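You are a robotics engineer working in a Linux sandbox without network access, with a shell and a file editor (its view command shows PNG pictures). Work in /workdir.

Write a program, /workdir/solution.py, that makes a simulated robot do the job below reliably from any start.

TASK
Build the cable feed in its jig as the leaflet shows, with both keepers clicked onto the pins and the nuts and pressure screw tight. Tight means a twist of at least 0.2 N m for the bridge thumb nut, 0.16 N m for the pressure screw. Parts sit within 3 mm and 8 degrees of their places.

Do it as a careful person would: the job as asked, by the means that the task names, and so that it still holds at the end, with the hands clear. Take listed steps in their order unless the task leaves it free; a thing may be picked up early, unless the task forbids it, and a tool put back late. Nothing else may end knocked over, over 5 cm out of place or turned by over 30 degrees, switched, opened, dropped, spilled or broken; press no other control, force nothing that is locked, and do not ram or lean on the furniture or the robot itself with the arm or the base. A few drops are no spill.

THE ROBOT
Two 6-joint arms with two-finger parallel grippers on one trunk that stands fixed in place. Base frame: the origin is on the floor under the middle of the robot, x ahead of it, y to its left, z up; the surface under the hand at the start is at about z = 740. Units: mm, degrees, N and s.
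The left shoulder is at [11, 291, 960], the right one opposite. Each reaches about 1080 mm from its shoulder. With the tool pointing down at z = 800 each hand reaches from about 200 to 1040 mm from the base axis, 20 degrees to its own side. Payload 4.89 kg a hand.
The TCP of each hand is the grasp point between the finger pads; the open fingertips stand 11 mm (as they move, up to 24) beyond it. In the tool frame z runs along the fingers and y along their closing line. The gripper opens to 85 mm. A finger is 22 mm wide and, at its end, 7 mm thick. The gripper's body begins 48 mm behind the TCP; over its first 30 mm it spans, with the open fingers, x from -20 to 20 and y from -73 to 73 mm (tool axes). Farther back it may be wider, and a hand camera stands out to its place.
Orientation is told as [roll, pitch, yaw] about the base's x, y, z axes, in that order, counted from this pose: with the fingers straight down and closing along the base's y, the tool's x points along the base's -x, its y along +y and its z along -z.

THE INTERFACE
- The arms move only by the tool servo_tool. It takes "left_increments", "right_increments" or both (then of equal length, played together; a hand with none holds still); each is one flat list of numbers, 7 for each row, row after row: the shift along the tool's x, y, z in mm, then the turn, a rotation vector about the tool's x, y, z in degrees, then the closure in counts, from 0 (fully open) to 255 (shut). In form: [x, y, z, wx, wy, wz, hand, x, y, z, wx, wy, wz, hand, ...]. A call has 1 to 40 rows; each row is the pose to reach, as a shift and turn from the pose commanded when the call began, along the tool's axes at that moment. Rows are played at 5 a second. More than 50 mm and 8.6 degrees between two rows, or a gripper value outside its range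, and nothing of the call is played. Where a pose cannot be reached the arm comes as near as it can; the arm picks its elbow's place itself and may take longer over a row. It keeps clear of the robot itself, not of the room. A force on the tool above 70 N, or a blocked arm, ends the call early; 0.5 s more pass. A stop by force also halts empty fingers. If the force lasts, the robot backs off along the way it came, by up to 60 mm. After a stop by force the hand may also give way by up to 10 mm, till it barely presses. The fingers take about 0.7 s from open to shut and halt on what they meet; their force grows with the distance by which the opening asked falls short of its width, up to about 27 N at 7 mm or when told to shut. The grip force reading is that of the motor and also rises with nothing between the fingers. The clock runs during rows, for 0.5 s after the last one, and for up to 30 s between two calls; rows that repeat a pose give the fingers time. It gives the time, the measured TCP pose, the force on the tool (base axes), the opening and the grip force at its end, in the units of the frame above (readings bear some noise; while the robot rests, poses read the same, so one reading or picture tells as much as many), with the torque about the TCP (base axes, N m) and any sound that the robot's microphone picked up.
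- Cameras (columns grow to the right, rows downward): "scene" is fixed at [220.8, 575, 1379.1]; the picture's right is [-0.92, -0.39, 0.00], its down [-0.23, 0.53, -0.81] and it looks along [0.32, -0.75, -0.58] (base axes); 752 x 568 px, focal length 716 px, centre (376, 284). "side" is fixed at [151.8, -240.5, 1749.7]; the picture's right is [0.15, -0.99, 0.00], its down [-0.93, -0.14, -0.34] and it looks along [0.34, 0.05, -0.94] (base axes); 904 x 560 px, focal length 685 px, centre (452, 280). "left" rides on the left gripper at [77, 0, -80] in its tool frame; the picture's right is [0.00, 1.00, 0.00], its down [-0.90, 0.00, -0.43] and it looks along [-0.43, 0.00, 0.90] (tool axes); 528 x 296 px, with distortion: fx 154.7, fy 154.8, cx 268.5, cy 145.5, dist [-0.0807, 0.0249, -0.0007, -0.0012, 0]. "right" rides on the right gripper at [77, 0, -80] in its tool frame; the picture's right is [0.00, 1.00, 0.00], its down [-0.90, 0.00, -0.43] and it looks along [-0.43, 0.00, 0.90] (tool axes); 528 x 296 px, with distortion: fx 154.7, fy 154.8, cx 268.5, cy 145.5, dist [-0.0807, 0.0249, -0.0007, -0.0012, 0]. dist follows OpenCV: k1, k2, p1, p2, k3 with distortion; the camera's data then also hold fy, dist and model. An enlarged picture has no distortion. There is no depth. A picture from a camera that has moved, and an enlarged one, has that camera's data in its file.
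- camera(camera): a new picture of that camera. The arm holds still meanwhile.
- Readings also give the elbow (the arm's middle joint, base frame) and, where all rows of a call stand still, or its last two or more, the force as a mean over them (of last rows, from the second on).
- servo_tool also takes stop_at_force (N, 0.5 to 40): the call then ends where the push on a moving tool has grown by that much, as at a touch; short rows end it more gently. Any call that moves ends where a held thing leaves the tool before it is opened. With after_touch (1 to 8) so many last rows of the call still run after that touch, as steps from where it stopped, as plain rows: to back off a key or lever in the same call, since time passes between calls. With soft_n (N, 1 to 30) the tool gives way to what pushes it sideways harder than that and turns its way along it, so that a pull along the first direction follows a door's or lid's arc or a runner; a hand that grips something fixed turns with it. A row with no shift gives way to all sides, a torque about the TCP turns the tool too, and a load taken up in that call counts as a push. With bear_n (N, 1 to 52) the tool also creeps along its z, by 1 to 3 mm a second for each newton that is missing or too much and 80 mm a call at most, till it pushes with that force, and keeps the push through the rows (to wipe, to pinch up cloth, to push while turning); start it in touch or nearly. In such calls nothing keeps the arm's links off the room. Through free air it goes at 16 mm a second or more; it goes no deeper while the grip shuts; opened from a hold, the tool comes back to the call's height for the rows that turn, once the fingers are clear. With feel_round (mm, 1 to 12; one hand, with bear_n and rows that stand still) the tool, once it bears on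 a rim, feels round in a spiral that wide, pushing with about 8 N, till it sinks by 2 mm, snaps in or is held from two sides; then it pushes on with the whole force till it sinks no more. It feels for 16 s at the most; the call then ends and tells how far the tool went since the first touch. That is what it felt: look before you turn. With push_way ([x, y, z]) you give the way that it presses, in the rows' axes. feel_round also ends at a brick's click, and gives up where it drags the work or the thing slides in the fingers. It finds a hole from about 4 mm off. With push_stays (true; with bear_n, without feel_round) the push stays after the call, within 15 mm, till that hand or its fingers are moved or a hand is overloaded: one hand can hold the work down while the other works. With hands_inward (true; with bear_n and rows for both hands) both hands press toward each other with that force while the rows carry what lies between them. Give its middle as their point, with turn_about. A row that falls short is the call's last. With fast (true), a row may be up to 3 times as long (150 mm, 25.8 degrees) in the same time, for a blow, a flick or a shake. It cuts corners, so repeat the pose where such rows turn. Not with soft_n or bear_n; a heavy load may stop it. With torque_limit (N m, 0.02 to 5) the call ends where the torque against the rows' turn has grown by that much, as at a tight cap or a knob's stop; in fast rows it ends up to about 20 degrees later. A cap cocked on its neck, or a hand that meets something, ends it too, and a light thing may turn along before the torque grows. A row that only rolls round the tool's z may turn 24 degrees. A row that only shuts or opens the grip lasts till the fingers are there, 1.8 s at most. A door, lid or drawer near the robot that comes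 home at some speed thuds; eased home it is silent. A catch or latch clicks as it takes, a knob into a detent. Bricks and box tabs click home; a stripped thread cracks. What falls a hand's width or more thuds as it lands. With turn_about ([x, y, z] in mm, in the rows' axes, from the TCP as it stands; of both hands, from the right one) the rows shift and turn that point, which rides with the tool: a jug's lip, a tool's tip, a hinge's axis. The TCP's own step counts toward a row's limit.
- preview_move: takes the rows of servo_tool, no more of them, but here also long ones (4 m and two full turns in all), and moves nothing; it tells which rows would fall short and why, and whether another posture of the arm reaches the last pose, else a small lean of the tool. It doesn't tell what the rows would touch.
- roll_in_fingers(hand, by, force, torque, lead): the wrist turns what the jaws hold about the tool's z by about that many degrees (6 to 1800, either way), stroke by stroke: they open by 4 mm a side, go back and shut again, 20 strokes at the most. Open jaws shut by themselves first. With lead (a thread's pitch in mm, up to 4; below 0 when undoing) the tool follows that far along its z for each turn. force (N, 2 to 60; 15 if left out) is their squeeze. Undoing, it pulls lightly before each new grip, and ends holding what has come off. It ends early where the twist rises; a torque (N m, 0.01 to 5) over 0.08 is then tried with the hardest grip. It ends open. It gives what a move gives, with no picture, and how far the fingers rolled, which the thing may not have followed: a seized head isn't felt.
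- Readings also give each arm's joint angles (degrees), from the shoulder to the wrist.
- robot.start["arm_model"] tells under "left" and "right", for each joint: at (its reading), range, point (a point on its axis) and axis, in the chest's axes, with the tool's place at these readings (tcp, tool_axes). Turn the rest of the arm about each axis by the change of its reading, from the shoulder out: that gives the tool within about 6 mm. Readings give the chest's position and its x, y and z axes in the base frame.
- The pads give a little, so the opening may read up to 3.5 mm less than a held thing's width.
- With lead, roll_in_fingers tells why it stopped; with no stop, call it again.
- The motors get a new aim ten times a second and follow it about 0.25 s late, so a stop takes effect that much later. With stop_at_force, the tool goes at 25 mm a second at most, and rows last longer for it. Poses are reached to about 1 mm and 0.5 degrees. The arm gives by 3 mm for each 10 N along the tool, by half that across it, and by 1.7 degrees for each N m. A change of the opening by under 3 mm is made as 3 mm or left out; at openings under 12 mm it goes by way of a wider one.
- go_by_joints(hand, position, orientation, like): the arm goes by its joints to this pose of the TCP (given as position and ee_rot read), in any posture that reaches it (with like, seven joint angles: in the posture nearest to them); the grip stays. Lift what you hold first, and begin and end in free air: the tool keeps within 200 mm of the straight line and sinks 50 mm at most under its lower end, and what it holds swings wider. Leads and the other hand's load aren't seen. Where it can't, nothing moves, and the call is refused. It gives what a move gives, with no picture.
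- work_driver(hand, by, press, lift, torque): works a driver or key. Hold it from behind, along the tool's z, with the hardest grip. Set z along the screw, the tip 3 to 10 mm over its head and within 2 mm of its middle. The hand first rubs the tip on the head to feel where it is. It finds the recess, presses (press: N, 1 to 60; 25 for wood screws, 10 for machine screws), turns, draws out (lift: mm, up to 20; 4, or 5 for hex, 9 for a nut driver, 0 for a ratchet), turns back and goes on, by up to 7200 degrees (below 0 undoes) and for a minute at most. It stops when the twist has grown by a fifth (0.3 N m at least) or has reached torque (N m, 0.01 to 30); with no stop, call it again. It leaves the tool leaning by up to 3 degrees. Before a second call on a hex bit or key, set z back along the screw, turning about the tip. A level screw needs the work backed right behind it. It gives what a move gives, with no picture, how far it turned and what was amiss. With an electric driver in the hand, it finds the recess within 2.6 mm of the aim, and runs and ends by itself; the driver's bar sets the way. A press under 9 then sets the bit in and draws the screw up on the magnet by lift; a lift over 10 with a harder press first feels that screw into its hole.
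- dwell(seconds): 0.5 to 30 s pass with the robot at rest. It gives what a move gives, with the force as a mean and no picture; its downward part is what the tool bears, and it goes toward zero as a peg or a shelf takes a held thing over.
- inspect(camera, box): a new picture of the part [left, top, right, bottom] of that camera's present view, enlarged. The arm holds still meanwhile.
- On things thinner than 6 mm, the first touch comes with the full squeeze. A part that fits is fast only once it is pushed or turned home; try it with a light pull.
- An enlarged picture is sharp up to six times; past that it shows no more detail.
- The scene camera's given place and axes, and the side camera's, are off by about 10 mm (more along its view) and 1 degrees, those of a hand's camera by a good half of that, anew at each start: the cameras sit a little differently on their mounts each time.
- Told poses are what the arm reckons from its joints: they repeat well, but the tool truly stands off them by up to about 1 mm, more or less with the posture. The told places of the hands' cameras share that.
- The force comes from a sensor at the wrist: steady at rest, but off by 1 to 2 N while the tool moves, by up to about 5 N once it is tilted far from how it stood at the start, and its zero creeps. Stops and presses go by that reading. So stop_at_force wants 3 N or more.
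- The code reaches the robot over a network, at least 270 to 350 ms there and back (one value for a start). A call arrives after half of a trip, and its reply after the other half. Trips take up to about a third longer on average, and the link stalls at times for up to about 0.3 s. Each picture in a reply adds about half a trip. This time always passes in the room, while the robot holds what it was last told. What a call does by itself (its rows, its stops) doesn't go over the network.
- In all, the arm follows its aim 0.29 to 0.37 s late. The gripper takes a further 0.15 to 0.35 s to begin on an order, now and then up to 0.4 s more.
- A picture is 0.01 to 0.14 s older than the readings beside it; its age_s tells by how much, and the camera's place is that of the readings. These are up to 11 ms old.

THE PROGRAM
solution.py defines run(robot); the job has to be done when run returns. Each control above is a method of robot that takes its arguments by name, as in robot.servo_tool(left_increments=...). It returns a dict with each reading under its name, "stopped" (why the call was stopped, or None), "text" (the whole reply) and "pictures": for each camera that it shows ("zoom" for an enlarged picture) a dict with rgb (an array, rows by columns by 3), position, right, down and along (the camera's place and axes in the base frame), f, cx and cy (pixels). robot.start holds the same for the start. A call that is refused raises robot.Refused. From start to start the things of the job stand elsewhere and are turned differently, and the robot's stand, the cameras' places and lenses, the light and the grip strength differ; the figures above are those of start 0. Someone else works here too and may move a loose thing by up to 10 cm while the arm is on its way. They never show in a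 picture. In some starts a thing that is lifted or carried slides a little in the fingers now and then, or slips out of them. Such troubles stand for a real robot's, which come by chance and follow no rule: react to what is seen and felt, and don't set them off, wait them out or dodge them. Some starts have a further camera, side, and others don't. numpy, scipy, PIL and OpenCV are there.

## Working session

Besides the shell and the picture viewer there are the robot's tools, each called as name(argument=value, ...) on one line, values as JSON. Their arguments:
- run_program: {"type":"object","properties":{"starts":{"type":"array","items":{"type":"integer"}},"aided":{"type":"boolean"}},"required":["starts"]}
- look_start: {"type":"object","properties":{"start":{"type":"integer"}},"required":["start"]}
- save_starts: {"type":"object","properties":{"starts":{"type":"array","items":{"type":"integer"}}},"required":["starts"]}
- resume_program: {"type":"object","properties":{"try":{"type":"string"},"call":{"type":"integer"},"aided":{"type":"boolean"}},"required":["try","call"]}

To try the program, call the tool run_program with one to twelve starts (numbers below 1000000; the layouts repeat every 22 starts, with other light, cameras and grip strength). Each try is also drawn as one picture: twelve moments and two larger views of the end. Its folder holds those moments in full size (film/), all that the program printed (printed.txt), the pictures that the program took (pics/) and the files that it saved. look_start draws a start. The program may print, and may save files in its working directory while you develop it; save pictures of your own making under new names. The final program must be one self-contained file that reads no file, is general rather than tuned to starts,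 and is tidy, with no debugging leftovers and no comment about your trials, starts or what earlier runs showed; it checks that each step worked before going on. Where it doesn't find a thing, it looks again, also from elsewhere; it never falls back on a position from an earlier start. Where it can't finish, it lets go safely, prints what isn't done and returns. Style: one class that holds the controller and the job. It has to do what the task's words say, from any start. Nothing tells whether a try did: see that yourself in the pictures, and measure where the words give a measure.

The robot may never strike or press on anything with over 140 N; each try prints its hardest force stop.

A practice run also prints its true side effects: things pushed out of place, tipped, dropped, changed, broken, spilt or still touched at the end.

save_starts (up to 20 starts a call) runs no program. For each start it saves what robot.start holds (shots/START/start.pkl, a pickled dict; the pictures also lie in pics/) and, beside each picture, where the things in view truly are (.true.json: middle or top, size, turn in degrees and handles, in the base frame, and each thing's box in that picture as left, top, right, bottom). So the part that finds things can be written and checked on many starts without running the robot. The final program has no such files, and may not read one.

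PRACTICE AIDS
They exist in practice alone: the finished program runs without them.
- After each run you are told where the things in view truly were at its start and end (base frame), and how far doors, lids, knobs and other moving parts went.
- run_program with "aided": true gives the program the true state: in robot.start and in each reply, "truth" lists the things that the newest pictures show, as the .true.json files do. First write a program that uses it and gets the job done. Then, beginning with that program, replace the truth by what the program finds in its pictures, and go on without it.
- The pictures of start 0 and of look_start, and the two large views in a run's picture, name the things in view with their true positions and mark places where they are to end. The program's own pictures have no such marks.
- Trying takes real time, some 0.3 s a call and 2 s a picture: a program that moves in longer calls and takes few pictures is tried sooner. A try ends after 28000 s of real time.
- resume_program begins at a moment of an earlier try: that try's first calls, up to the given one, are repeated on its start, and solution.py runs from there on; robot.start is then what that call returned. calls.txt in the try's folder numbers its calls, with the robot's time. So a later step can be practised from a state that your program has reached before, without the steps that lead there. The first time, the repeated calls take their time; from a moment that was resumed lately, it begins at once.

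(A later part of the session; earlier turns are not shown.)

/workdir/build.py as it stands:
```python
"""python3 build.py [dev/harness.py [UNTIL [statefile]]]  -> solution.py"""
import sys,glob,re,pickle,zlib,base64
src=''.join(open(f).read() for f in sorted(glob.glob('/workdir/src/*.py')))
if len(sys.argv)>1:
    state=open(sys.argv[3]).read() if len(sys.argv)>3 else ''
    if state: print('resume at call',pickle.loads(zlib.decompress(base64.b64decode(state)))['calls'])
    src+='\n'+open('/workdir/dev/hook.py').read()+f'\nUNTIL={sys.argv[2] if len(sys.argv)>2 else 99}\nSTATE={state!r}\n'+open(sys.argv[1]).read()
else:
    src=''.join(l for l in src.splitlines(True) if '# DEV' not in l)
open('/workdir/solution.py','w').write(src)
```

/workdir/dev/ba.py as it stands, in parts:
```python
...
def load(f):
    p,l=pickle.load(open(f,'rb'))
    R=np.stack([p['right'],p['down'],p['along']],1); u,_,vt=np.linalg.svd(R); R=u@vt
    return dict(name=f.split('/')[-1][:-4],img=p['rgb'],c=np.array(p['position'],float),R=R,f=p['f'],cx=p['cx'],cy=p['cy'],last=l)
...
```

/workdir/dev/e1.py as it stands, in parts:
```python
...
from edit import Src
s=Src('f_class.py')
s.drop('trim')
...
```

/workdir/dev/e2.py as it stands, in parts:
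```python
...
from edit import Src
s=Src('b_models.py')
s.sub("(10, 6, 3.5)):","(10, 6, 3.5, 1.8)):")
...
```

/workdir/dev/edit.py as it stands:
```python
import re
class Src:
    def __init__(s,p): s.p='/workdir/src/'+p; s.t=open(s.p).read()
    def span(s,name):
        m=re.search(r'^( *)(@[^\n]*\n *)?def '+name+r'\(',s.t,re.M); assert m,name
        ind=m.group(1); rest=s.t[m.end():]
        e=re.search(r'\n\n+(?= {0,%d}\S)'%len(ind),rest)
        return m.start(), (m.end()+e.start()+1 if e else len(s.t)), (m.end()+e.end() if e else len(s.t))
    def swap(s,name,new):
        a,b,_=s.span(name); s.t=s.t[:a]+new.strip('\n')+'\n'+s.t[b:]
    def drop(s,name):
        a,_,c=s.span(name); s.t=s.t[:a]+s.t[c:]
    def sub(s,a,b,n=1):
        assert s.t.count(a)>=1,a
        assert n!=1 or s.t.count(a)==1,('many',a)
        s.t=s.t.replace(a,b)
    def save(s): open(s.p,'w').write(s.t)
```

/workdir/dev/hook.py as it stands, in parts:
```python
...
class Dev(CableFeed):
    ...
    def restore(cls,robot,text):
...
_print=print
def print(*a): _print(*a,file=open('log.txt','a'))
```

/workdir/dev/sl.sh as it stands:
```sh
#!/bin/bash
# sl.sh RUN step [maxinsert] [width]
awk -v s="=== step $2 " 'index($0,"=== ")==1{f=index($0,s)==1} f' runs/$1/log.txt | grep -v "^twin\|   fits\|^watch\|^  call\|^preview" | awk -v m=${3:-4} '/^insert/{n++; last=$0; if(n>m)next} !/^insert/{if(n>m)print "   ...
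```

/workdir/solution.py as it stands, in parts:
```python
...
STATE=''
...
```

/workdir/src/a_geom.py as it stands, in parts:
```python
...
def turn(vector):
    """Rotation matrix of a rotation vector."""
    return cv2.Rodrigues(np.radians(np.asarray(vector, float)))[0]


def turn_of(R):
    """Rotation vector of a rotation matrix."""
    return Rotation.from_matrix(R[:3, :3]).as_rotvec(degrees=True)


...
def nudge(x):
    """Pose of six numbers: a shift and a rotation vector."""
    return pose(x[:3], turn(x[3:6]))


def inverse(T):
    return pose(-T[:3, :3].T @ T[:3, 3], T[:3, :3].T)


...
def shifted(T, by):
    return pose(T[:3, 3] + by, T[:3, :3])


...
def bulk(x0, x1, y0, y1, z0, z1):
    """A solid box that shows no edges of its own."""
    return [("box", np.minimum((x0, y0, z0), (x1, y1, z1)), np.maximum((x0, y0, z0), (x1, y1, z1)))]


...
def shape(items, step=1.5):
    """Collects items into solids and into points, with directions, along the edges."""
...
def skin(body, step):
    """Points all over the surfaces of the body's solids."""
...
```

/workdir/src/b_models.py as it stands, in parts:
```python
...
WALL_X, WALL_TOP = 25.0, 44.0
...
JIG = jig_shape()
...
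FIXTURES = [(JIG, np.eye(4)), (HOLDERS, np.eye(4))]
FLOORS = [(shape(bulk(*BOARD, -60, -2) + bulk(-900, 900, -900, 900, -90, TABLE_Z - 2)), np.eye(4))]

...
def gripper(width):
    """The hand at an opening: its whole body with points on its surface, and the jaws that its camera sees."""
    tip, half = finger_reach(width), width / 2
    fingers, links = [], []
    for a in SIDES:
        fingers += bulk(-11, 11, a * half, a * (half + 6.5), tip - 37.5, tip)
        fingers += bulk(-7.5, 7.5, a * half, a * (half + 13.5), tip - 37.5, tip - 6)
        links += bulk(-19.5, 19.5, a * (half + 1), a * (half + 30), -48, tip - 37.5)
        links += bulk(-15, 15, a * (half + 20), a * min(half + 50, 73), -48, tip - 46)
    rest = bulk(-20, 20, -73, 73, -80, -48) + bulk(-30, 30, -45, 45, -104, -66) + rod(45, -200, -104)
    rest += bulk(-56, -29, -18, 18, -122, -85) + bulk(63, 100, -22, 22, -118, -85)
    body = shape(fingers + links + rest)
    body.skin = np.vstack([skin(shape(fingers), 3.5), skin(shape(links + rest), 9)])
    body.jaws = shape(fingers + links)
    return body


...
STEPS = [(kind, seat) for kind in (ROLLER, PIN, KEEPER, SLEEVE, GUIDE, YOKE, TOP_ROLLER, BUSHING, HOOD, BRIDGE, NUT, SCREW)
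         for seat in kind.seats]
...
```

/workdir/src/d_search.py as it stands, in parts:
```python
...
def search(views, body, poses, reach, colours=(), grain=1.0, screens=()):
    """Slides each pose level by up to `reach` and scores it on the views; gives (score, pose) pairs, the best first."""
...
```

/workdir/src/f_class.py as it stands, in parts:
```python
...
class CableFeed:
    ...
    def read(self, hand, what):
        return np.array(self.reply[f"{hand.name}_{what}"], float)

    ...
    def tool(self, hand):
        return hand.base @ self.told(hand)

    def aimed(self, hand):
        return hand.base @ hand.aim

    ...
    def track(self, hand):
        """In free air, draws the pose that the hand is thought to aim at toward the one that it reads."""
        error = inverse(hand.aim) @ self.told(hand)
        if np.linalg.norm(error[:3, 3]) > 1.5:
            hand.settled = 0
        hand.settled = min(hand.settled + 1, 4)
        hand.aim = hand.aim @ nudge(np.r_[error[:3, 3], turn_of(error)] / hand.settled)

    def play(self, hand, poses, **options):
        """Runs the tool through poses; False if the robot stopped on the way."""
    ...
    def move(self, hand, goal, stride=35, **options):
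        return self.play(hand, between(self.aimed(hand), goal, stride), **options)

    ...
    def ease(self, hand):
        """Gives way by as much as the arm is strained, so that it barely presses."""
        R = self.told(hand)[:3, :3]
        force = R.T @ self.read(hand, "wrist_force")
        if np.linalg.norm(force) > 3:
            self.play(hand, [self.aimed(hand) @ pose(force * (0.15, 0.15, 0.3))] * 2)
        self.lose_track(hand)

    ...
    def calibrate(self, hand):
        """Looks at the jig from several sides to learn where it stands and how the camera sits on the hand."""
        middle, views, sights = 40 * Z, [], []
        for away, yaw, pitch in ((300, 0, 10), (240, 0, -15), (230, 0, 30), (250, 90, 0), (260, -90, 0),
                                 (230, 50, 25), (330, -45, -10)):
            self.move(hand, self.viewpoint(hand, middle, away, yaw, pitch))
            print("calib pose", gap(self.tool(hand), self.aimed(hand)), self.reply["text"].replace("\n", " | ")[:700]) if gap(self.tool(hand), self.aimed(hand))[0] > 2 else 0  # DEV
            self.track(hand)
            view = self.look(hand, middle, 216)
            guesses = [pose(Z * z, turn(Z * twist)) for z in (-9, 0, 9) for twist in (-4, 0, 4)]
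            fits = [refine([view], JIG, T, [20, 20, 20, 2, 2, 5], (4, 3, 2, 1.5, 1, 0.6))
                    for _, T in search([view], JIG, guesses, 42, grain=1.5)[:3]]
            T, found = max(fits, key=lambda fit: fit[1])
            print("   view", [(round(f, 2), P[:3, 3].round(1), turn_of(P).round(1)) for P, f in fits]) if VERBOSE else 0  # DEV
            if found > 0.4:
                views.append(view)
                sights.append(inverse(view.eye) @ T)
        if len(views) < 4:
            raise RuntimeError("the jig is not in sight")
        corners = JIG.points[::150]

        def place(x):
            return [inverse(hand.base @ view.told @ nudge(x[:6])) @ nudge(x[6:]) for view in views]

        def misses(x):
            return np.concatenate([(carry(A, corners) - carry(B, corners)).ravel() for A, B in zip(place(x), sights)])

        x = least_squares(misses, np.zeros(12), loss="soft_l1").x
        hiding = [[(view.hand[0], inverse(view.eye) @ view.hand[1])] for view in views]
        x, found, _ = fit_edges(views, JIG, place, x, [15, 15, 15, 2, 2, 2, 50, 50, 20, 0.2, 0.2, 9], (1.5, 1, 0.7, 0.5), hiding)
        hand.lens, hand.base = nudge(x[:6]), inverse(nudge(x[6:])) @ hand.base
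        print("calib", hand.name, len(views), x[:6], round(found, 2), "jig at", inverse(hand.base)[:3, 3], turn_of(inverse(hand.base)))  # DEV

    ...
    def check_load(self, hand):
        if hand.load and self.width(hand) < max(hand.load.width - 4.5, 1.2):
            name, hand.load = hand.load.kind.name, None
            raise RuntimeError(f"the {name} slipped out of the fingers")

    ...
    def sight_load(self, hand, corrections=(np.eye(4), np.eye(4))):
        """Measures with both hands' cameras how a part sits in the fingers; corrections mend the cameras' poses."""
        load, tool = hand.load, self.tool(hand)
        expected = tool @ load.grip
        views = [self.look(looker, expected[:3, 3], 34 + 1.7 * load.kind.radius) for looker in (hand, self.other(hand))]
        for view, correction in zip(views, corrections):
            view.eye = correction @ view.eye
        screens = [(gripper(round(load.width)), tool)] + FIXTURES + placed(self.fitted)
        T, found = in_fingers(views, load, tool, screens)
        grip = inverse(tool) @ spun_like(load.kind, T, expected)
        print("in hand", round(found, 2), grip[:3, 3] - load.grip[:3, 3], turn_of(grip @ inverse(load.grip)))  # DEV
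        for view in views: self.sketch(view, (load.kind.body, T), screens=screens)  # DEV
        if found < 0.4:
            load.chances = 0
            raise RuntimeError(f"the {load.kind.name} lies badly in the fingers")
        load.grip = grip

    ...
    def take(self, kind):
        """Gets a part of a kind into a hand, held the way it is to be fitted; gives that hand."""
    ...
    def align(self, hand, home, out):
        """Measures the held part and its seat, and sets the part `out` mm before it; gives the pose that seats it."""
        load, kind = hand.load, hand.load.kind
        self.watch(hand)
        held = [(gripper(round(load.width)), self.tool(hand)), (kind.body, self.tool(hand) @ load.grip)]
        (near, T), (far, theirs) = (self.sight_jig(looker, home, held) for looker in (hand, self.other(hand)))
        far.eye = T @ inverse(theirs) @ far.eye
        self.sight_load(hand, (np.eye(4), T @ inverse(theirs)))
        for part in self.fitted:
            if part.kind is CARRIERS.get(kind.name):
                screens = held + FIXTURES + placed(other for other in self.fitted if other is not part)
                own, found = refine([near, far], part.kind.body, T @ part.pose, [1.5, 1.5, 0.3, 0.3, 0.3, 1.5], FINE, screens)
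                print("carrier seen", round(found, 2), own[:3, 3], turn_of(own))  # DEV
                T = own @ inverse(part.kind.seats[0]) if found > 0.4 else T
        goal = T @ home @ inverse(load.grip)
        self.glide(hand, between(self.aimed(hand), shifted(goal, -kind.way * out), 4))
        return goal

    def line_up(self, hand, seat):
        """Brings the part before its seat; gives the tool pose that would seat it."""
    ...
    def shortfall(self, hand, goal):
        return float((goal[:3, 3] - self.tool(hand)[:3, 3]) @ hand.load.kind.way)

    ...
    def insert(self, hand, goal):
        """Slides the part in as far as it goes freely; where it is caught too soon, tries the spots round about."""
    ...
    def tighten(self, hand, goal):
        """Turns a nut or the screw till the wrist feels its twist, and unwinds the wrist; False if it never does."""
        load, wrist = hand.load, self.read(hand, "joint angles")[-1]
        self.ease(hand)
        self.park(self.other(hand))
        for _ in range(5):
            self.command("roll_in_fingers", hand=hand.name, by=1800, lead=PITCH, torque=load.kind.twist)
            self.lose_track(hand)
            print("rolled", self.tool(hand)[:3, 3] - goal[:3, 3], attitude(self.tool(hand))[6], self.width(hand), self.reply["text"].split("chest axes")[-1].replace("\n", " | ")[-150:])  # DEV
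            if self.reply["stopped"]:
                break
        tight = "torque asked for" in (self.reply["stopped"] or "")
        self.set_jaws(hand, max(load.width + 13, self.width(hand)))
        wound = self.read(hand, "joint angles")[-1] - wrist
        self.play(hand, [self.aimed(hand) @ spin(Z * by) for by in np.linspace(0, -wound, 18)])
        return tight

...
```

```bash
cd /workdir; grep -h -B2 "^felt" runs/014_start3/log.txt runs/014_start15/log.txt runs/014_start4/log.txt runs/012_start0/log.txt | grep -v "^--" | cut -c1-260 | sed -E "s/'push_way': \[[^]]*\],?//" | head -60; python3 - <<'E'
import json,glob
f=sorted(glob.glob('/workdir/shots/*/pics/*scene.true.json'))[0]
for t in json.load(open(f)) if isinstance(json.load(open(f)),list) else json.load(open(f)).get('things',[]): print({k:t[k] for k in t if k in('name','size')})
E
```

```text
insert [-27.97   0.31  -0.14] [ 0.06 -0.08 -0.27]
  call 184 left {'bear_n': 8,  'feel_round': 3} at [-39.94  21.62  52.64] off aim [34.2  -0.18  1.71] F [-2.5 -0.7 -3.2] w 15.6 | stopped in row 3 (left hand): it sank and bears again
felt [5.93 0.13 1.17] [-0.03  0.72 -0.39]
insert [-32.18   0.19  -0.95] [ 0.14  0.04 -0.12]
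  call 209 left {'bear_n': 8,  'feel_round': 3} at [-36.83 -19.89  48.71] off aim [32.9   0.43  0.61] F [-0.6 -2.5 -1.1] w 15.6 | stopped in row 3 (left hand): it sank and bears ag
felt [ 0.73  0.62 -0.34] [ 0.34  0.44 -0.52]
insert [ 0.17  0.19 19.2 ] [ 0.19 -0.08 -0.04]
  call 259 left {'bear_n': 8,  'feel_round': 3} at [ 28.26 -19.95  71.83] off aim [  1.91   0.01 -20.9 ] F [-1.1 -0.1  1.5] w 20.1 | stopped in row 3 (left hand): it sank and bears
felt [ 2.07  0.2  -1.7 ] [-0.11 -0.28 -0.04]
insert [ 0.04  0.22 11.23] [ 0.32 -0.12  0.12]
  call 336 left {'bear_n': 8,  'feel_round': 3} at [20.    2.55 93.65] off aim [ 1.1 -0.  -2.5] F [-3.8 -4.6  8.9] w 6.1 | 
felt [1.14 0.62 8.83] [0.11 0.18 1.72]
  SOUND 387 heard: pop
  call 387 left {'bear_n': 8,  'feel_round': 3} at [22.9   0.44 95.25] off aim [ 2.4  1.3 -4.7] F [-0.8 -0.7  1.6] w 6.1 | stopped in row 3 (left hand): it sank and bears again, or
felt [ 3.8   1.31 16.14] [ 1.03 -1.16 -0.27]
insert [ 4.1   1.21 15.84] [ 0.93 -1.26 -0.17]
  call 389 left {'bear_n': 8,  'feel_round': 3} at [25.9   2.14 92.55] off aim [ 2.7  1.8 -2.4] F [1.  0.2 7. ] w 6.1 | 
felt [ 6.41  2.7  13.54] [ 1.25 -1.14  1.62]
insert [ 6.31  2.5  13.54] [ 1.25 -1.14  1.62]
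  call 392 left {'bear_n': 8,  'feel_round': 3} at [29.21  3.74 83.45] off aim [ 3.81  2.1  -9.2 ] F [-0.7 -0.2  1.8] w 6.1 | stopped in row 3 (left hand): it sank and bears again, or
felt [10.11  4.6   4.34] [ 0.97 -0.93  3.93]
insert [-31.58  -0.22   0.12] [ 0.08 -0.28 -0.2 ]
  call 117 left {'bear_n': 8,  'feel_round': 3} at [-36.46  19.68  49.82] off aim [33.9  -0.5  -1.93] F [-2.  -0.7  0.2] w 15.5 | stopped in row 3 (left hand): it sank and bears ag
felt [ 2.32 -0.73 -1.82] [0.07 2.92 0.29]
insert [-30.31   0.05  -0.54] [-0.22 -0.   -0.22]
  call 141 left {'bear_n': 8,  'feel_round': 3} at [-36.27 -22.22  49.33] off aim [33.8  -0.8  -2.53] F [-1.4  0.  -0.5] w 15.5 | stopped in row 3 (left hand): it sank and bears ag
felt [ 3.48 -0.75 -3.07] [0.37 1.3  0.46]
insert [ 0.01 -0.46 15.29] [ 0.18 -0.05  0.03]
  call 165 left {'bear_n': 8,  'feel_round': 3} at [24.98 23.29 90.56] off aim [ 1.2  2.9 -2.1] F [-4.  -4.2  7.5] w 19.9 | 
felt [ 1.61  2.84 13.19] [-0.02  0.25 -0.07]
insert [ 1.61  2.84 13.19] [ 0.08  0.15 -0.07]
  call 168 left {'bear_n': 8,  'feel_round': 3} at [25.08 24.09 86.66] off aim [-0.3  0.4 -3.9] F [-1.  -1.9  7.4] w 19.9 | 
felt [1.3  3.24 9.29] [-0.02  0.25  0.63]
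insert [1.6  3.34 8.79] [-0.02  0.25  0.63]
  call 171 left {'bear_n': 8,  'feel_round': 3} at [32.07 27.29 80.65] off aim [ 6.69  3.1  -5.51] F [ 0.7 -0.6  8.7] w 19.9 | 
felt [8.1  6.54 3.38] [-0.22  0.25  2.02]
insert [ 0.34  0.27 17.77] [-0.11 -0.36  0.17]
  call 215 left {'bear_n': 8,  'feel_round': 3} at [27.86 19.89 72.36] off aim [  1.48  -0.41 -20.9 ] F [ 0.4 -0.9  2.2] w 19.9 | stopped in row 3 (left hand): it sank and bears again
felt [ 1.82 -0.13 -3.13] [-0.01 -0.26  0.07]
insert [-32.69   0.27  -0.25] [-0.05  0.37 -0.39]
  call 151 left {'bear_n': 8,  'feel_round': 3} at [-36.6   21.36  49.29] off aim [33.8  -0.34  0.06] F [-1.5 -0.4 -0.1] w 16.0 | stopped in row 3 (left hand): it sank and bears aga
felt [ 1.11 -0.07 -0.18] [0.35 1.77 0.2 ]
insert [-31.55  -0.11   0.19] [ 0.15 -0.07  0.11]
  call 208 left {'bear_n': 8,  'feel_round': 3} at [-36.92 -20.44  52.82] off aim [33.8   0.36 -2.24] F [-3.2  0.  -0.6] w 15.6 | stopped in row 3 (left hand): it sank and bears aga
felt [ 2.24  0.25 -2.15] [0.16 0.83 0.2 ]
insert [ 0.02 -0.69 17.43] [-0.26  0.11  0.07]
  call 259 left {'bear_n': 8,  'feel_round': 3} at [ 29.41 -21.5   74.15] off aim [  3.68  -0.31 -20.9 ] F [-0.8 -0.1  1.8] w 20.0 | stopped in row 3 (left hand): it sank and bears ag
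felt [ 3.7  -1.   -3.47] [ 0.44 -0.29 -0.03]
insert [ 0.18  0.47 14.52] [-0.06 -0.14  0.12]
  call 359 left {'bear_n': 8,  'feel_round': 3} at [-19.33  -0.48  78.49] off aim [ -1.32  -0.42 -15.1 ] F [-0.4  0.1  1.6] w 6.0 | stopped in row 3 (left hand): it sank and bears 
felt [-1.14  0.06 -0.58] [ 0.14 -1.14  0.11]
insert [-0.7   0.23 15.52] [-0.03  0.23 -0.02]
  call 445 left {'bear_n': 8,  'feel_round': 3} at [  0.01  58.49 122.01] off aim [-0.9  1.1 -0.2] F [ 0.1 -1.   0.2] w 21.2 | stopped in row 3 (left hand): it sank and bears again, o
felt [-1.6   1.33 15.32] [-0.53 -0.46 -0.47]
insert [-1.3   1.43 15.22] [-0.53 -0.46 -0.47]
  call 447 left {'bear_n': 8,  'feel_round': 3} at [ -0.18  56.59 122.02] off aim [-0.5 -2.   0.1] F [-0.3  1.2  0.6] w 21.2 | stopped in row 3 (left hand): it sank and bears again, or
felt [-1.79 -0.57 15.33] [ 0.16 -0.67 -0.44]
insert [-1.69 -0.47 15.32] [ 0.07 -0.67 -0.43]
  call 449 left {'bear_n': 8,  'feel_round': 3} at [ -1.59  57.99 122.02] off aim [-1.5  1.3  0. ] F [ 3.8 -0.1 -0.2] w 21.2 | stopped in row 3 (left hand): it sank and bears again,
felt [-3.1   0.83 15.43] [-0.35 -1.66 -0.89]
{'name': 'lower roller', 'size': [36.0, 20.0, 36.0]}
{'name': 'axle pin', 'size': [16.0, 76.0, 16.0]}
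{'name': 'cable guide', 'size': [28.0, 6.0, 34.0]}
{'name': 'spring sleeve', 'size': [20.0, 20.0, 54.0]}
{'name': 'post bushing', 'size': [22.0, 22.0, 24.0]}
{'name': 'lower roller', 'size': [36.0, 20.0, 36.0]}
{'name': 'axle pin', 'size': [16.0, 76.0, 16.0]}
{'name': 'cable guide', 'size': [28.0, 6.0, 34.0]}
{'name': 'spring sleeve', 'size': [20.0, 20.0, 54.0]}
{'name': 'post bushing', 'size': [22.0, 22.0, 24.0]}
{'name': 'roller yoke', 'size': [140.0, 46.0, 24.0]}
{'name': 'top roller', 'size': [35.0, 40.0, 35.0]}
{'name': 'roller hood', 'size': [66.0, 32.0, 20.0]}
{'name': 'feed bridge', 'size': [140.0, 26.0, 14.0]}
{'name': 'pin keeper', 'size': [20.0, 5.0, 39.0]}
{'name': 'bridge thumb nut', 'size': [26.0, 26.0, 16.0]}
```

```bash
cd /workdir; python3 - <<'E'
import re,glob,collections
# per kind: number of inserts per line-up, and seated offsets
R=collections.defaultdict(list); S=collections.defaultdict(list)
for d in sorted(glob.glob('runs/017_*')):
    try: L=open(d+'/log.txt').read().splitlines()
    except: continue
    if d.endswith(('41','27')): continue
    n=0;step=None;sh=[]
    for l in L+['=== end']:
        if l.startswith('=== step'): 
            nstep=' '.join(l.split()[3:5])
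        if l.startswith('insert'):
            n+=1; v=re.findall(r'\[([^\]]*)\]',l)[1].split(); sh.append(round(float(v[2]) if 'pin' not in step or 'keeper' in step else float(v[0])))
        elif not l.startswith('  call') and n:
            R[step].append(f"{n}:{sorted(set(sh),reverse=True)}".replace(' ','')); n=0; sh=[]
        if l.startswith('=== step'): step=nstep
for k,v in R.items(): print(k,' '.join(v))
E
```

```text
lower roller 1:[8] 1:[8] 1:[8] 1:[7] 1:[9] 1:[8] 1:[8] 1:[7] 1:[8] 1:[8] 16:[30,29,8] 1:[8]
axle pin 1:[-32] 1:[-32] 1:[0] 1:[-33] 1:[-33] 1:[-33] 1:[-33] 1:[0] 1:[-33] 1:[-33] 1:[-33] 1:[-33]
pin keeper 1:[1] 1:[2] 1:[2] 1:[2] 1:[2] 1:[1] 1:[1] 1:[1] 1:[2] 1:[2] 1:[2] 1:[1]
spring sleeve 1:[10] 1:[10] 1:[10] 1:[10] 1:[10] 1:[10] 1:[10] 1:[10] 1:[10] 1:[10] 1:[10] 1:[10]
cable guide 1:[7] 1:[7] 1:[8] 4:[14,7] 16:[15,14] 16:[17,15,14] 2:[15,8] 16:[15,14] 16:[15,14] 1:[8] 2:[14,8] 1:[8] 16:[15,14] 16:[15,14] 7:[15,7] 16:[15,14] 10:[15,14,8] 4:[14,8] 16:[15,14] 1:[8]
roller yoke 1:[0] 1:[0] 1:[0] 1:[-2] 1:[0] 1:[0]
top roller 1:[0] 1:[0] 1:[-1] 3:[23,0] 1:[-1] 1:[0]
post bushing 1:[0] 1:[0] 1:[0] 1:[0] 1:[0] 1:[0] 7:[62,38,12] 1:[0] 1:[14] 1:[0] 1:[0] 1:[0]
roller hood 1:[0] 1:[0] 1:[0] 3:[4,-2] 1:[0] 1:[0]
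feed bridge 1:[0] 1:[0] 1:[0] 1:[-1] 1:[0] 1:[0]
thumb nut 1:[7] 1:[7] 1:[7] 1:[7] 1:[7] 1:[7] 1:[7] 1:[7] 1:[7] 1:[7] 1:[7] 1:[7] 1:[0]
pressure screw 1:[9] 1:[7] 1:[7] 4:[22,10] 1:[7] 3:[19,18,7]
```

```bash
cd /workdir; export OMP_NUM_THREADS=1 OPENBLAS_NUM_THREADS=1; cat > dev/e3.py <<'E'
import sys; sys.path.insert(0,'/workdir/dev')
from edit import Src
s=Src('b_models.py')
s.sub('''    """The hand at an opening: its whole body with points on its surface, and the jaws that its camera sees."""''',
      '''    """The hand at an opening: its whole body with points on its surface, its jaws, and all of it but the camera."""''')
s.sub('''    rest += bulk(-56, -29, -18, 18, -122, -85) + bulk(63, 100, -22, 22, -118, -85)
    body = shape(fingers + links + rest)
    body.skin = np.vstack([skin(shape(fingers), 3.5), skin(shape(links + rest), 9)])
    body.jaws = shape(fingers + links)
''','''    rest += bulk(-56, -29, -18, 18, -122, -85)
    camera = bulk(63, 100, -22, 22, -118, -85)
    body = shape(fingers + links + rest + camera)
    body.skin = np.vstack([skin(shape(fingers), 3.5), skin(shape(links + rest + camera), 9)])
    body.jaws, body.screen = shape(fingers + links), shape(fingers + links + rest)
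''')
s.sub('''FLOORS = [''','''PIN_LANE = [(shape(bulk(-130, -WALL_X, -52, 52, 22, 200)), np.eye(4))]
FLOORS = [''')
s.save()
s=Src('f_class.py')
s.sub("screens = [(gripper(round(load.width)), tool)] + FIXTURES","screens = [(gripper(round(load.width)).screen, tool)] + FIXTURES")
s.sub("held = [(gripper(round(load.width)), self.tool(hand))","held = [(gripper(round(load.width)).screen, self.tool(hand))")
s.sub("for z in (-9, 0, 9) for twist","for z in range(-24, 25, 8) for twist")
s.sub("[20, 20, 20, 2, 2, 5], (4, 3, 2, 1.5, 1, 0.6))\n                    for _, T in search([view], JIG, guesses, 42, grain=1.5)[:3]]","[20, 20, 20, 2, 2, 5], (4, 3, 2, 1.5, 1, 0.6))\n                    for _, T in search([view], JIG, guesses, 48, grain=1.5)[:4]]")
s.sub("            if found > 0.4:\n                views.append","            if found > 0.6:\n                views.append")
s.sub("[15, 15, 15, 2, 2, 2, 50, 50, 20, 0.2, 0.2, 9]","[15, 15, 25, 2, 2, 2, 50, 50, 20, 0.2, 0.2, 9]")
s.sub('''        hand.lens, hand.base = nudge(x[:6]), inverse(nudge(x[6:])) @ hand.base
''','''        if found < 0.6:
            raise RuntimeError("the views of the jig do not agree")
        hand.lens, hand.base = nudge(x[:6]), inverse(nudge(x[6:])) @ hand.base
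''')
s.save()
E
python3 dev/e3.py; time python3 dev/t_calib.py 1 runs/017_start41
cat > dev/h_guide.py <<'E'
def sweep(j,hand,force,r,n=20,turns=2.5):
    A=j.aimed(hand); poses=[shifted(A,turn(Z*360*turns*k/n)@X*r*min(1,(k+1)/(n*0.6),(n-1-k)/2)) for k in range(n)]
    j.play(hand,poses,bear_n=force); j.ease(hand)
def run(robot):
    j=Dev.restore(robot,STATE); j.tag='08'
    j.trace=lambda *a:None
    try:
        kind,seat=STEPS[8]
        hand=j.take(kind)
        def feel(r,f):
            j.play(hand,[j.aimed(hand)]*3,bear_n=f,feel_round=r); print('    ',j.reply['stopped'],j.reply['text'].split('chest axes')[-1][55:].replace('\n',' | ')); j.ease(hand)
        S={'s3':lambda:sweep(j,hand,3,1.0),'s6':lambda:sweep(j,hand,6,1.0),'s6w':lambda:sweep(j,hand,6,1.5,30,4),'f1.5':lambda:feel(1.5,6),'f2.5':lambda:feel(2.5,6)}
        for off in ((0,0),(-.6,.3),(.8,.5),(-.3,-.9),(1.3,-.6),(0,1.3)):
            for name,s in S.items():
                goal=j.line_up(hand,seat); g=shifted(goal,(*off,0))
                j.move(hand,shifted(g,Z*17),4)
                j.move(hand,shifted(g,Z*7.5),1.5,stop_at_force=5)
                res=[round(j.shortfall(hand,goal),1)]; t0=j.reply['clock']
                while len(res)<3 and res[-1]>12.5:
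                    s(); res.append(round(j.shortfall(hand,goal),1))
                print('RESULT',off,name,res,(j.tool(hand)-goal)[:2,3],turn_of(j.tool(hand)@inverse(goal)),round(j.reply['clock']-t0,1))
                j.move(hand,shifted(j.aimed(hand),Z*(28-res[-1])),5); j.track(hand); j.check_load(hand)
    except Exception:
        print(traceback.format_exc()); _print('FAILED')
E
python3 build.py dev/h_guide.py 19 runs/017_start33/state08.txt
```

```text
runs/017_start41 board [599.62  71.52 757.  ] [0. 0. 0.]
calib r 7 [-1.21  4.74 22.29  0.04  0.22  0.27] 0.79 jig at [609.35  45.65 757.14] [ 0.02 -0.03 -0.11]
resume at call 293
real	0m9.139s
user	0m7.666s
sys	0m1.430s
```

```bash
cd /workdir; dev/sl.sh 017_start28 15; dev/sl.sh 017_start42 14 4 200 | grep -v "jig seen"; dev/sl.sh 017_start42 17 4 230;  dev/sl.sh 017_start36 12 8; dev/sl.sh 017_start40 12 8 | grep -v "jig seen"
```

```text
=== step 15 feed bridge call 513 clock 1173.2 real 1998
examine feed bridge -> feed bridge [  85.8  -184.88   11.  ] [0. 0. 1.] 0.96 0.79
plan right fit 1.5 40 [  85.8  -184.88   31.21    0.      0.      0.    -90.  ]
last look 1.05 0.91 [ 0.1   0.43 -0.13] [0.05 0.01 0.04]
clasp feed bridge 26 26.1
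jig seen right 0.91 [ 0.26  0.19 -0.02] [-0.    0.    0.02]
jig seen left 0.86 [0.   0.3  0.08] [-0.    0.01 -0.02]
in hand 0.9 [ 0.04 -0.4  -0.13] [ 0.1  -0.07  0.1 ]
insert [0. 0. 0.] [ 0.13 -0.42 -0.42] [-0.06  0.01 -0.14]
seated feed bridge 0.82 0.94 [ 0.41  0.44 -2.49] [-0.11 -1.01 -0.05]
seated feed bridge 0.82 0.94 [ 0.41  0.44 -2.49] [-0.11 -1.01 -0.05]
Trouble: the feed bridge is not in its place.
seated feed bridge 0.84 0.98 [ 0.4   0.39 -1.81] [-0.18 -1.15 -0.05]
seated feed bridge 0.84 0.98 [ 0.4   0.39 -1.81] [-0.18 -1.15 -0.05]
=== step 14 roller hood call 544 clock 1184.1 real 2087
examine roller hood -> roller hood [ -70.19 -358.9     2.41] [0.06 0.26 0.96] 1.33 0.93
plan right fit 3.2 46 [ -70.17 -364.     20.94   15.37    0.07    0.    -77.09]
last look 1.2 0.92 [-0.25  0.13  0.13] [-0.   -0.01  0.09]
clasp roller hood 32 32.1
Trouble: the roller hood slipped out of the fingers.
seated roller hood 0.12 0.03 [-0.97  0.42  0.67] [-0.31 -0.33 -0.04]
seated roller hood 0.24 0.14 [ 1.04  0.29 13.46] [ 0.55 -0.86  0.25]
survey 0 [('bridge', [86, -185, 11], 1.0, 1.19), ('screw', [-3, -298, 35], 1.0, 0.99), ('hood', [-66, -359, 2], 1.0, 1.28), ('nut', [52, -327, 8], 1.0, 1.24), ('nut', [32, -145, 8], 1.0, 1.18)]
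examine roller hood -> roller hood [ -66.28 -359.77    2.37] [0.15 0.21 0.97] 1.27 0.94
plan right fit 2.8 46 [ -66.3  -364.76   20.94   15.03   -0.05    0.    -55.95]
last look 1.17 0.9 [-0.11  0.21  0.13] [-0.02 -0.01  0.06]
clasp roller hood 32 32.1
in hand 0.88 [0.66 0.19 0.4 ] [-0.11  0.33 -0.1 ]
carrier seen 0.78 [ 0.44  0.27 71.84] [-0.04 -0.14  0.08]
insert [0. 0. 0.] [ 0.   -0.02 -0.37] [-0.05 -0.25  0.14]
seated roller hood 0.91 1.26 [ 0.67  0.35 -0.17] [ 0.01 -0.26  0.14]
seated roller hood 0.91 1.26 [ 0.67  0.35 -0.17] [ 0.01 -0.26  0.15]
=== step 17 thumb nut call 669 clock 1698.5 real 2598
examine thumb nut -> thumb nut [  52.35 -326.95    8.  ] [ 0. -0.  1.] 1.36 0.85
plan right fit 0.0 40 [  52.35 -326.95   28.71    0.      0.      0.      0.79]
last look 1.26 0.89 [ 0.   -0.07 -0.04] [-0.   -0.03  0.  ]
clasp thumb nut 26 26.0
jig seen right 0.82 [0.19 0.23 0.07] [-0.    0.01 -0.07]
jig seen left 0.86 [0.5  0.06 0.07] [-0.03  0.01  0.01]
in hand 0.78 [-0.53 -0.29 -0.21] [-0.08  0.03 -0.  ]
insert [0. 0. 0.] [-0.49 -0.01  7.15] [-0.13  0.04 -0.02]
rolled [ 0.51 -0.11  4.35] -130.38605120534007 38.8 : [[1.0, 0.0, 0.0], [0.0, 1.0, 0.0], [0.0, 0.0, 1.0]] | fingers rolled: 1030.0 | strokes: 7
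rolled [-0.09 -0.31  1.15] -130.08555884974191 38.8 : [[1.0, 0.0, 0.0], [0.0, 1.0, 0.0], [0.0, 0.0, 1.0]] | fingers rolled: 900.0 | strokes: 6
rolled [-0.09 -0.21  0.75] 54.71443030665683 38.4 : [[1.0, 0.0, 0.0], [0.0, 1.0, 0.0], [0.0, 0.0, 1.0]] | fingers rolled: 535.0 | strokes: 8
rolled [ 0.01 -0.21  0.55] 113.61412645733608 38.4 : [[1.0, 0.0, 0.0], [0.0, 1.0, 0.0], [0.0, 0.0, 1.0]] | fingers rolled: 477.0 | strokes: 8
rolled [-0.69  0.29 -0.05] 22.61366979196723 38.4 : [[1.0, 0.0, 0.0], [0.0, 1.0, 0.0], [0.0, 0.0, 1.0]] | fingers rolled: 544.0 | strokes: 8
Trouble: the thumb nut is not tight.
seated thumb nut 0.88 1.24 [ 0.06  0.14 -0.45] [ 0.24 -0.04  0.  ]
seated thumb nut 0.88 1.24 [ 0.06  0.14 -0.45] [ 0.24 -0.04  0.  ]
plan right fit 0.0 40 [  0.05 -56.95 144.46   0.24  -0.04   0.     0.  ]
last look 1.21 0.9 [ 0.03 -0.02 -0.04] [-0.03 -0.01 -0.  ]
clasp thumb nut 26 25.6
insert [0. 0. 0.] [-0.26  0.33 -0.49] [ 0.05 -0.04  0.11]
rolled [-0.06  0.73 -1.59] -133.8855064216603 39.6 : [[1.0, 0.0, 0.0], [0.0, 1.0, 0.0], [0.0, 0.0, 1.0]] | fingers rolled: 671.0 | strokes: 7
rolled [-0.26  0.43 -1.69] 15.51426607918542 38.8 [1.0, 0.0, 0.0], [0.0, 1.0, 0.0], [0.0, 0.0, 1.0]] | fingers rolled: 204.0 | strokes: 5 | stopped: the twist at the wrist rose to the torque asked for
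seated thumb nut 0.88 1.22 [ 0.   -0.08 -0.24] [0.3  0.13 0.  ]
seated thumb nut 0.88 1.22 [ 0.   -0.08 -0.24] [0.3  0.13 0.  ]
=== step 12 post bushing call 426 clock 960.4 real 1821
examine post bushing -> post bushing [ 72.73 -67.97  12.  ] [0. 0. 1.] 1.32 0.84
plan right fit 0.6 36 [ 72.73 -67.97  40.43   0.     0.     0.   -37.65]
last look 1.22 0.86 [0.29 0.14 0.01] [-0.05 -0.05 -0.  ]
clasp post bushing 22 22.1
jig seen right 0.0 [0. 0. 0.] [0. 0. 0.]
jig seen left 0.88 [ 0.07  0.55 -0.04] [-0.02 -0.01  0.08]
in hand 0.72 [-2.04 -2.05  1.75] [-0.01 -1.11  0.  ]
insert [0. 0. 0.] [-0.57  0.23 62.19] [-0.14 -0.26  0.17]
insert [0.33 0.23 0.  ] [ 1.11 -0.49 37.99] [-0.14 -0.06  0.17]
insert [ 1.11 -0.49  0.  ] [ 1.11 -0.19 38.29] [ 0.06  0.24 -0.34]
insert [ 2.01 -0.49  0.  ] [ 1.41 -0.39 37.99] [ 0.36 -0.06  0.06]
insert [ 0.21 -0.49  0.  ] [ 1.11 -0.19 37.99] [-0.04  0.14  0.06]
insert [1.56 0.29 0.  ] [ 1.71 -0.19 38.09] [-0.04  0.14  0.06]
insert [ 0.66 -1.27  0.  ] [ 1.29 -1.21 12.19] [-0.34 -0.46  0.07]
seated post bushing 0.28 0.27 [ 0.46 -0.27  0.46] [ 0.93  0.99 -0.  ]
seated post bushing 0.75 0.9 [-0.2   0.39 13.68] [-0.74 -0.4   0.  ]
Trouble: the post bushing is not in its place.
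seated post bushing 0.29 0.27 [ 0.32 -0.13  0.94] [ 0.9   0.56 -0.  ]
seated post bushing 0.77 0.93 [-0.51  0.35 13.7 ] [-0.61 -0.1   0.  ]
plan right fit 3.5 60 [  0.     0.    89.45   0.     0.     0.   -90.  ]
last look 0.69 0.79 [-0.68  3.18 -0.04] [-0.02 -0.04  0.28]
clasp roller yoke 46 45.9
seated post bushing 0.81 0.92 [ 0.23 -0.11 -0.44] [-0.27 -0.36 -0.  ]
seated post bushing 0.81 0.92 [ 0.23 -0.11 -0.44] [-0.27 -0.36 -0.  ]
=== step 12 post bushing call 617 clock 1420.2 real 2277
examine post bushing -> post bushing [ -32.81 -217.18   12.  ] [0. 0. 1.] 1.33 0.87
plan right fit 0.1 36 [ -32.81 -217.18   40.43    0.      0.      0.      3.62]
last look 1.19 0.88 [-0.41  0.24  0.02] [ 0.   -0.06 -0.  ]
clasp post bushing 22 22.1
in hand 0.82 [-0.39  0.3   0.41] [ 0.13 -1.02  0.  ]
insert [0. 0. 0.] [ 0.31  0.1  13.69] [-0.06  0.08 -0.15]
seated post bushing 0.3 0.2 [0.9  0.46 0.72] [-0.24  0.43 -0.  ]
seated post bushing 0.8 0.93 [ 0.85 -0.06 13.57] [-0.32 -0.37  0.  ]
Trouble: the post bushing is not in its place.
seated post bushing 0.29 0.17 [0.8  0.64 0.27] [-0.51  0.18  0.  ]
seated post bushing 0.83 0.93 [ 0.64 -0.2  13.9 ] [-0.64  0.27  0.  ]
plan right fit 3.5 60 [  0.     0.    89.45   0.     0.     0.   -90.  ]
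last look 0.74 0.78 [ 0.73  0.95 -0.12] [ 0.1  -0.02  0.11]
clasp roller yoke 46 46.1
seated post bushing 0.87 0.91 [ 0.62 -0.43  0.01] [-0.49  0.06 -0.  ]
seated post bushing 0.87 0.91 [ 0.63 -0.44  0.  ] [-0.55  0.02 -0.  ]
```

```bash
cd /workdir; for d in runs/017_start{25,28,33,36,40,42}; do echo $d; grep -E "^rolled|^=== step 1[678]" $d/log.txt | sed -E 's/^rolled \[[^]]* ([-0-9.]+) *\].*rolled: ([0-9.]+) \| strokes: ([0-9]+)(.*)/\1:\2\/\3\4/; s/ \| stopped: the twist at the wrist rose to the torque asked for/ OK/; s/=== step ([0-9]+).*/\n [\1]/' | tr '\n' ' '; echo; done; grep -o "grip_force: [0-9.]*" -h runs/017_start27/log.txt | sort | uniq -c
```

```text
runs/017_start25
  [16] 4.19:1020.0/7 1.99:900.0/6 2.19:305.0/5 OK   [17] 2.39:1030.0/7 0.19:900.0/6 -0.21:253.0/5 OK   [18] 6.41:1020.0/7 4.11:900.0/6 3.91:227.0/4 OK 
runs/017_start28
  [16] 4.03:1020.0/7 1.53:900.0/6 0.83:278.0/4 OK   [17] 4.26:1030.0/7 1.96:900.0/6 1.56:278.0/4 OK   [18] 3.92:1020.0/7 1.42:900.0/6 1.62:227.0/4 OK 
runs/017_start33
  [16] 4.59:1020.0/7 2.49:900.0/6 2.49:281.0/4 OK   [17] 5.:1040.0/7 2.4:900.0/6 1.9:255.0/4 OK   [18] 4.58:1030.0/7 2.98:900.0/6 2.58:204.0/4 OK 
runs/017_start36
  [16] 3.88:1070.0/7 2.18:900.0/6 1.38:230.0/4 OK   [17] 4.28:1030.0/7 1.98:900.0/6 1.08:255.0/4 OK   [18] 7.13:1020.0/7 5.53:900.0/6 5.63:229.0/4 OK 
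runs/017_start40
  [16] 4.03:1010.0/7 0.63:900.0/6 0.13:127.0/3 OK   [17] 4.11:1020.0/7 2.01:900.0/6 2.21:181.0/4 OK   [18] 4.98:1020.0/7 2.68:900.0/6 2.48:226.0/4 OK 
runs/017_start42
  [16] 5.43:1020.0/7 3.13:900.0/6 3.13:536.0/8 OK   [17] 4.35:1030.0/7 1.15:900.0/6 0.75:535.0/8 0.55:477.0/8 -0.05:544.0/8 -1.59:671.0/7 -1.69:204.0/5 OK   [18] 4.95:1020.0/7 2.05:900.0/6 1.45:227.0/4 OK 
      5 grip_force: 0.0
      5 grip_force: 0.1
      1 grip_force: 44.7
      1 grip_force: 44.8
      1 grip_force: 45.1
      1 grip_force: 45.2
```

resume_program(try="017_start33", call=293)

```text
start 33: the program ran to its end; ended at 1377 s after 387 calls; force stops 0; side effects: feed guide0 is still touched; picture: runs/018_start33/film.png
truly, at the start (base frame, mm): lower roller middle [605.0, 96.0, 775.0], turned -178.0 degrees; axle pin middle [524.0, 20.0, 770.0], turned -90.0 degrees; cable guide middle [570.0, 130.0, 774.0], turned -90.0 degrees; spring sleeve middle [414.0, -467.0, 767.0], turned -92.0 degrees; post bushing middle [585.0, -479.0, 752.0], turned -165.0 degrees; lower roller middle [321.0, 189.0, 758.0], turned 74.0 degrees; axle pin middle [524.0, 70.0, 770.0], turned -90.0 degrees; cable guide middle [570.0, 188.0, 774.0], turned -90.0 degrees; spring sleeve middle [398.0, -241.0, 784.0], turned -126.0 degrees; post bushing middle [483.0, -453.0, 752.0], turned -76.0 degrees; roller yoke middle [415.0, -370.0, 769.0], turned -83.0 degrees; top roller middle [387.0, -25.0, 775.0], turned -52.0 degrees; roller hood middle [621.0, -162.0, 767.0], turned 116.0 degrees; feed bridge middle [595.0, -290.0, 770.0], turned -90.0 degrees; pin keeper middle [500.0, 130.0, 776.0], turned -90.0 degrees; bridge thumb nut middle [566.0, -394.0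, 765.0], turned 16.0 degrees
truly, at the end (base frame, mm): lower roller middle [511.0, -84.0, 787.0], turned -90.0 degrees; axle pin middle [510.0, -84.0, 788.0], turned -89.0 degrees; cable guide middle [529.0, -106.0, 832.0], turned 89.0 degrees; spring sleeve middle [511.0, -162.0, 794.0], turned -104.0 degrees; post bushing middle [585.0, -479.0, 752.0], turned -165.0 degrees; lower roller middle [510.0, -126.0, 787.0], turned -90.0 degrees; axle pin middle [510.0, -126.0, 788.0], turned -90.0 degrees; cable guide middle [570.0, 188.0, 774.0], turned -90.0 degrees; spring sleeve middle [511.0, -47.0, 794.0], turned -137.0 degrees; post bushing middle [483.0, -453.0, 752.0], turned -76.0 degrees; roller yoke middle [415.0, -370.0, 769.0], turned -83.0 degrees; top roller middle [387.0, -25.0, 775.0], turned -52.0 degrees; roller hood middle [621.0, -162.0, 767.0], turned 116.0 degrees; feed bridge middle [595.0, -290.0, 770.0], turned -90.0 degrees; pin keeper middle [541.0, -84.0, 799.0], turned -90.0 degrees; bridge thumb nut middle [566.0, -394.0, 765.0], turned 16.0 degrees
```

```bash
cd /workdir; grep -E "^RESULT|^     |^in hand|Error" runs/018_start33/log.txt | cut -c1-250 | awk '/^in hand/{h=$0; next} /^     /{s=s" "substr($0,6,150); next} {print $0, "| prev:", substr(h,9), s; s=""}' | cut -c1-330
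```

```text
RESULT (0, 0) s3 [14.7, 4.2] [0.09 0.13] [-0.14  0.06  0.04] 4.9 | prev: 0.87 [ 0.43 -1.15  0.  ] [-0.35 -0.03  0.  ] 
RESULT (0, 0) s6 [14.7, 14.6, 14.6] [ 0.71 -0.5 ] [-0.06  0.11  0.05] 12.4 | prev: 0.86 [ 0.05 -0.01  0.38] [-0.04 -0.62  0.11] 
RESULT (0, 0) s6w [7.2] [0.67 0.36] [ 0.06  0.04 -0.01] 0.0 | prev: 0.84 [-0.43  1.26  0.37] [-0.09  0.48  0.12] 
RESULT (0, 0) f1.5 [14.1, -0.4] [ 0.24 -0.  ] [-0.21 -0.05  0.15] 4.4 | prev: 0.78 [ 0.59  0.46 -0.33] [ 0.18  0.95 -0.57]  stopped in row 3 (left hand): it sank and bears again, or is held from two sides; the commanded pose is now the measured one topped in row 3 (left han
RESULT (0, 0) f2.5 [14.6, 5.4] [-0.85  0.83] [-0.19 -0.49  0.4 ] 4.2 | prev: 0.83 [-0.48 -0.15  0.19] [ 0.14  0.38 -0.37]  stopped in row 3 (left hand): it sank and bears again, or is held from two sides; the commanded pose is now the measured one topped in row 3 (left han
RESULT (-0.6, 0.3) s3 [14.5, 14.5, 14.5] [-0.71  0.2 ] [ 0.15 -0.18 -0.33] 12.5 | prev: 0.82 [ 0.16  0.28 -0.2 ] [ 0.08 -0.01 -0.3 ] 
RESULT (-0.6, 0.3) s6 [14.8, 14.7, 14.6] [ 0.17 -0.05] [-0.05  0.08  0.14] 12.6 | prev: 0.86 [-0.2  -0.1   0.08] [-0.01 -0.03 -0.04] 
RESULT (-0.6, 0.3) s6w [14.8, 14.5, 14.4] [-0.89  0.55] [-0.3  -0.32  0.28] 16.5 | prev: 0.81 [ 0.63 -2.23 -0.26] [ 0.04 -1.34  0.44] 
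RESULT (-0.6, 0.3) f1.5 [14.7, 6.5] [ 0.76 -0.01] [0.51 0.49 0.15] 4.5 | prev: 0.81 [-0.06  1.98 -0.21] [ 0.02 -0.21 -0.31]  stopped in row 3 (left hand): it sank and bears again, or is held from two sides; the commanded pose is now the measured one topped in row 3 (left han
RESULT (-0.6, 0.3) f2.5 [14.0, -0.6] [ 0.01 -0.55] [ 0.68 -0.15  0.13] 5.5 | prev: 0.85 [-0.39  0.46  0.53] [-0.18  0.22  0.01]  stopped in row 3 (left hand): it sank and bears again, or is held from two sides; the commanded pose is now the measured one topped in row 3 (left han
RESULT (0.8, 0.5) s3 [14.7, 5.9] [0.2  0.33] [0.06 0.11 0.38] 6.4 | prev: 0.83 [-0.05 -0.22 -0.22] [ 0.03  1.04 -0.17] 
RESULT (0.8, 0.5) s6 [14.5, 14.3, 14.3] [1.65 0.21] [-0.21 -0.19 -0.19] 12.5 | prev: 0.84 [ 0.35 -0.29  0.18] [ 0.02 -0.45 -0.12] 
RESULT (0.8, 0.5) s6w [14.5, 13.9, 13.9] [0.68 0.49] [-0.23  0.01 -0.26] 16.5 | prev: 0.85 [-0.23  0.16 -0.15] [ 0.1   0.38 -0.04] 
RESULT (0.8, 0.5) f1.5 [14.2, 6.2] [0.02 0.2 ] [-0.32 -0.23  0.43] 5.3 | prev: 0.81 [-0.09 -1.66 -0.3 ] [-0.01 -1.78  0.44]  stopped in row 3 (left hand): it sank and bears again, or is held from two sides; the commanded pose is now the measured one topped in row 3 (left han
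RESULT (0.8, 0.5) f2.5 [14.7, -0.6] [ 3.28 -0.96] [ 0.47  0.36 -0.01] 5.0 | prev: 0.81 [ 0.37 -0.27 -0.28] [-0.07  0.14  0.23]  stopped in row 3 (left hand): it sank and bears again, or is held from two sides; the commanded pose is now the measured one topped in row 3 (left han
RESULT (-0.3, -0.9) s3 [14.3, 14.3, 14.3] [-0.03 -0.84] [-0.19 -0.18 -0.08] 9.9 | prev: 0.83 [-0.48  2.05  0.37] [-0.03  1.35 -0.27] 
RESULT (-0.3, -0.9) s6 [14.3, 14.3, 14.3] [-0.12 -0.86] [-0.07  0.15  0.11] 12.5 | prev: 0.85 [ 0.34 -0.06  0.04] [ 0.07  0.38 -0.24] 
RESULT (-0.3, -0.9) s6w [14.7, 14.5, 14.3] [ 0.59 -1.16] [-0.37 -0.29  0.27] 16.4 | prev: 0.85 [-0.24  0.14 -0.32] [ 0.    0.28 -0.09] 
RESULT (-0.3, -0.9) f1.5 [14.7, 6.7] [ 0.52 -0.53] [0.39 0.11 0.18] 4.6 | prev: 0.8 [ 0.47 -1.86 -0.38] [-0.16 -1.34  0.54]  stopped in row 3 (left hand): it sank and bears again, or is held from two sides; the commanded pose is now the measured one topped in row 3 (left han
RESULT (-0.3, -0.9) f2.5 [14.9, -0.1] [2.91 0.52] [0.12 0.19 0.43] 7.1 | prev: 0.82 [-0.06  0.01 -0.1 ] [ 0.08 -0.52  0.35]  stopped in row 3 (left hand): it sank and bears again, or is held from two sides; the commanded pose is now the measured one topped in row 3 (left han
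RESULT (1.3, -0.6) s3 [14.3, 14.2, 14.2] [ 1.6  -1.06] [ 0.16 -0.15 -0.19] 9.8 | prev: 0.82 [-0.59  1.59  0.72] [ 0.15  1.27 -0.45] 
RESULT (1.3, -0.6) s6 [14.4, 14.5, 14.4] [ 2.17 -0.98] [0.19 0.07 0.19] 12.8 | prev: 0.86 [ 0.1   0.15 -0.09] [-0.09  0.45 -0.14] 
RESULT (1.3, -0.6) s6w [15.1, 14.9, 14.8] [ 1.88 -0.24] [-0.34 -0.33 -0.11] 16.5 | prev: 0.76 [ 0.21 -1.74 -0.82] [-0.04 -0.65  0.4 ] 
RESULT (1.3, -0.6) f1.5 [14.4, 6.1] [-0.07 -0.39] [-0.16 -0.43 -0.19] 5.8 | prev: 0.84 [-0.66  1.67  0.88] [ 0.13  0.7  -0.25]  stopped in row 3 (left hand): it sank and bears again, or is held from two sides; the commanded pose is now the measured one topped in row 3 (left han
RESULT (1.3, -0.6) f2.5 [14.4, 6.2] [-0.77 -1.15] [ 0.64 -0.69  0.89] 5.9 | prev: 0.84 [ 0.49 -0.13 -0.24] [ 0.14 -0.11 -0.35]  stopped in row 3 (left hand): it sank and bears again, or is held from two sides; the commanded pose is now the measured one topped in row 3 (left han
RESULT (0, 1.3) s3 [14.9, 14.8, 14.9] [0.52 1.77] [-0.02 -0.08 -0.05] 11.1 | prev: 0.81 [-0.23  0.08 -0.15] [ 0.02 -0.45 -0.17] 
RESULT (0, 1.3) s6 [14.6, 14.2, 14.2] [-0.03  0.92] [ 0.1   0.15 -0.14] 12.5 | prev: 0.82 [ 0.17 -1.81 -0.2 ] [-0.06 -1.67  0.54] 
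RESULT (0, 1.3) s6w [14.2, 14.1, 14.1] [-0.04  1.87] [-0.02 -0.03  0.59] 16.5 | prev: 0.83 [ 0.19  0.26 -0.11] [-0.19 -0.13  0.38] 
RESULT (0, 1.3) f1.5 [14.9, 14.4, 14.4] [-0.21 -1.63] [ 0.02 -0.37 -0.15] 37.5 | prev: 0.83 [ 0.19 -0.13 -0.09] [-0.03  0.47  0.24]  None  None .0001, 1.0]]
RESULT (0, 1.3) f2.5 [14.2, -0.9] [0.26 0.42] [-0.42 -0.04 -0.08] 5.0 | prev: 0.82 [-0.49  1.88  0.18] [ 0.11  0.94 -0.3 ]  stopped in row 3 (left hand): it sank and bears again, or is held from two sides; the commanded pose is now the measured one topped in row 3 (left han
```

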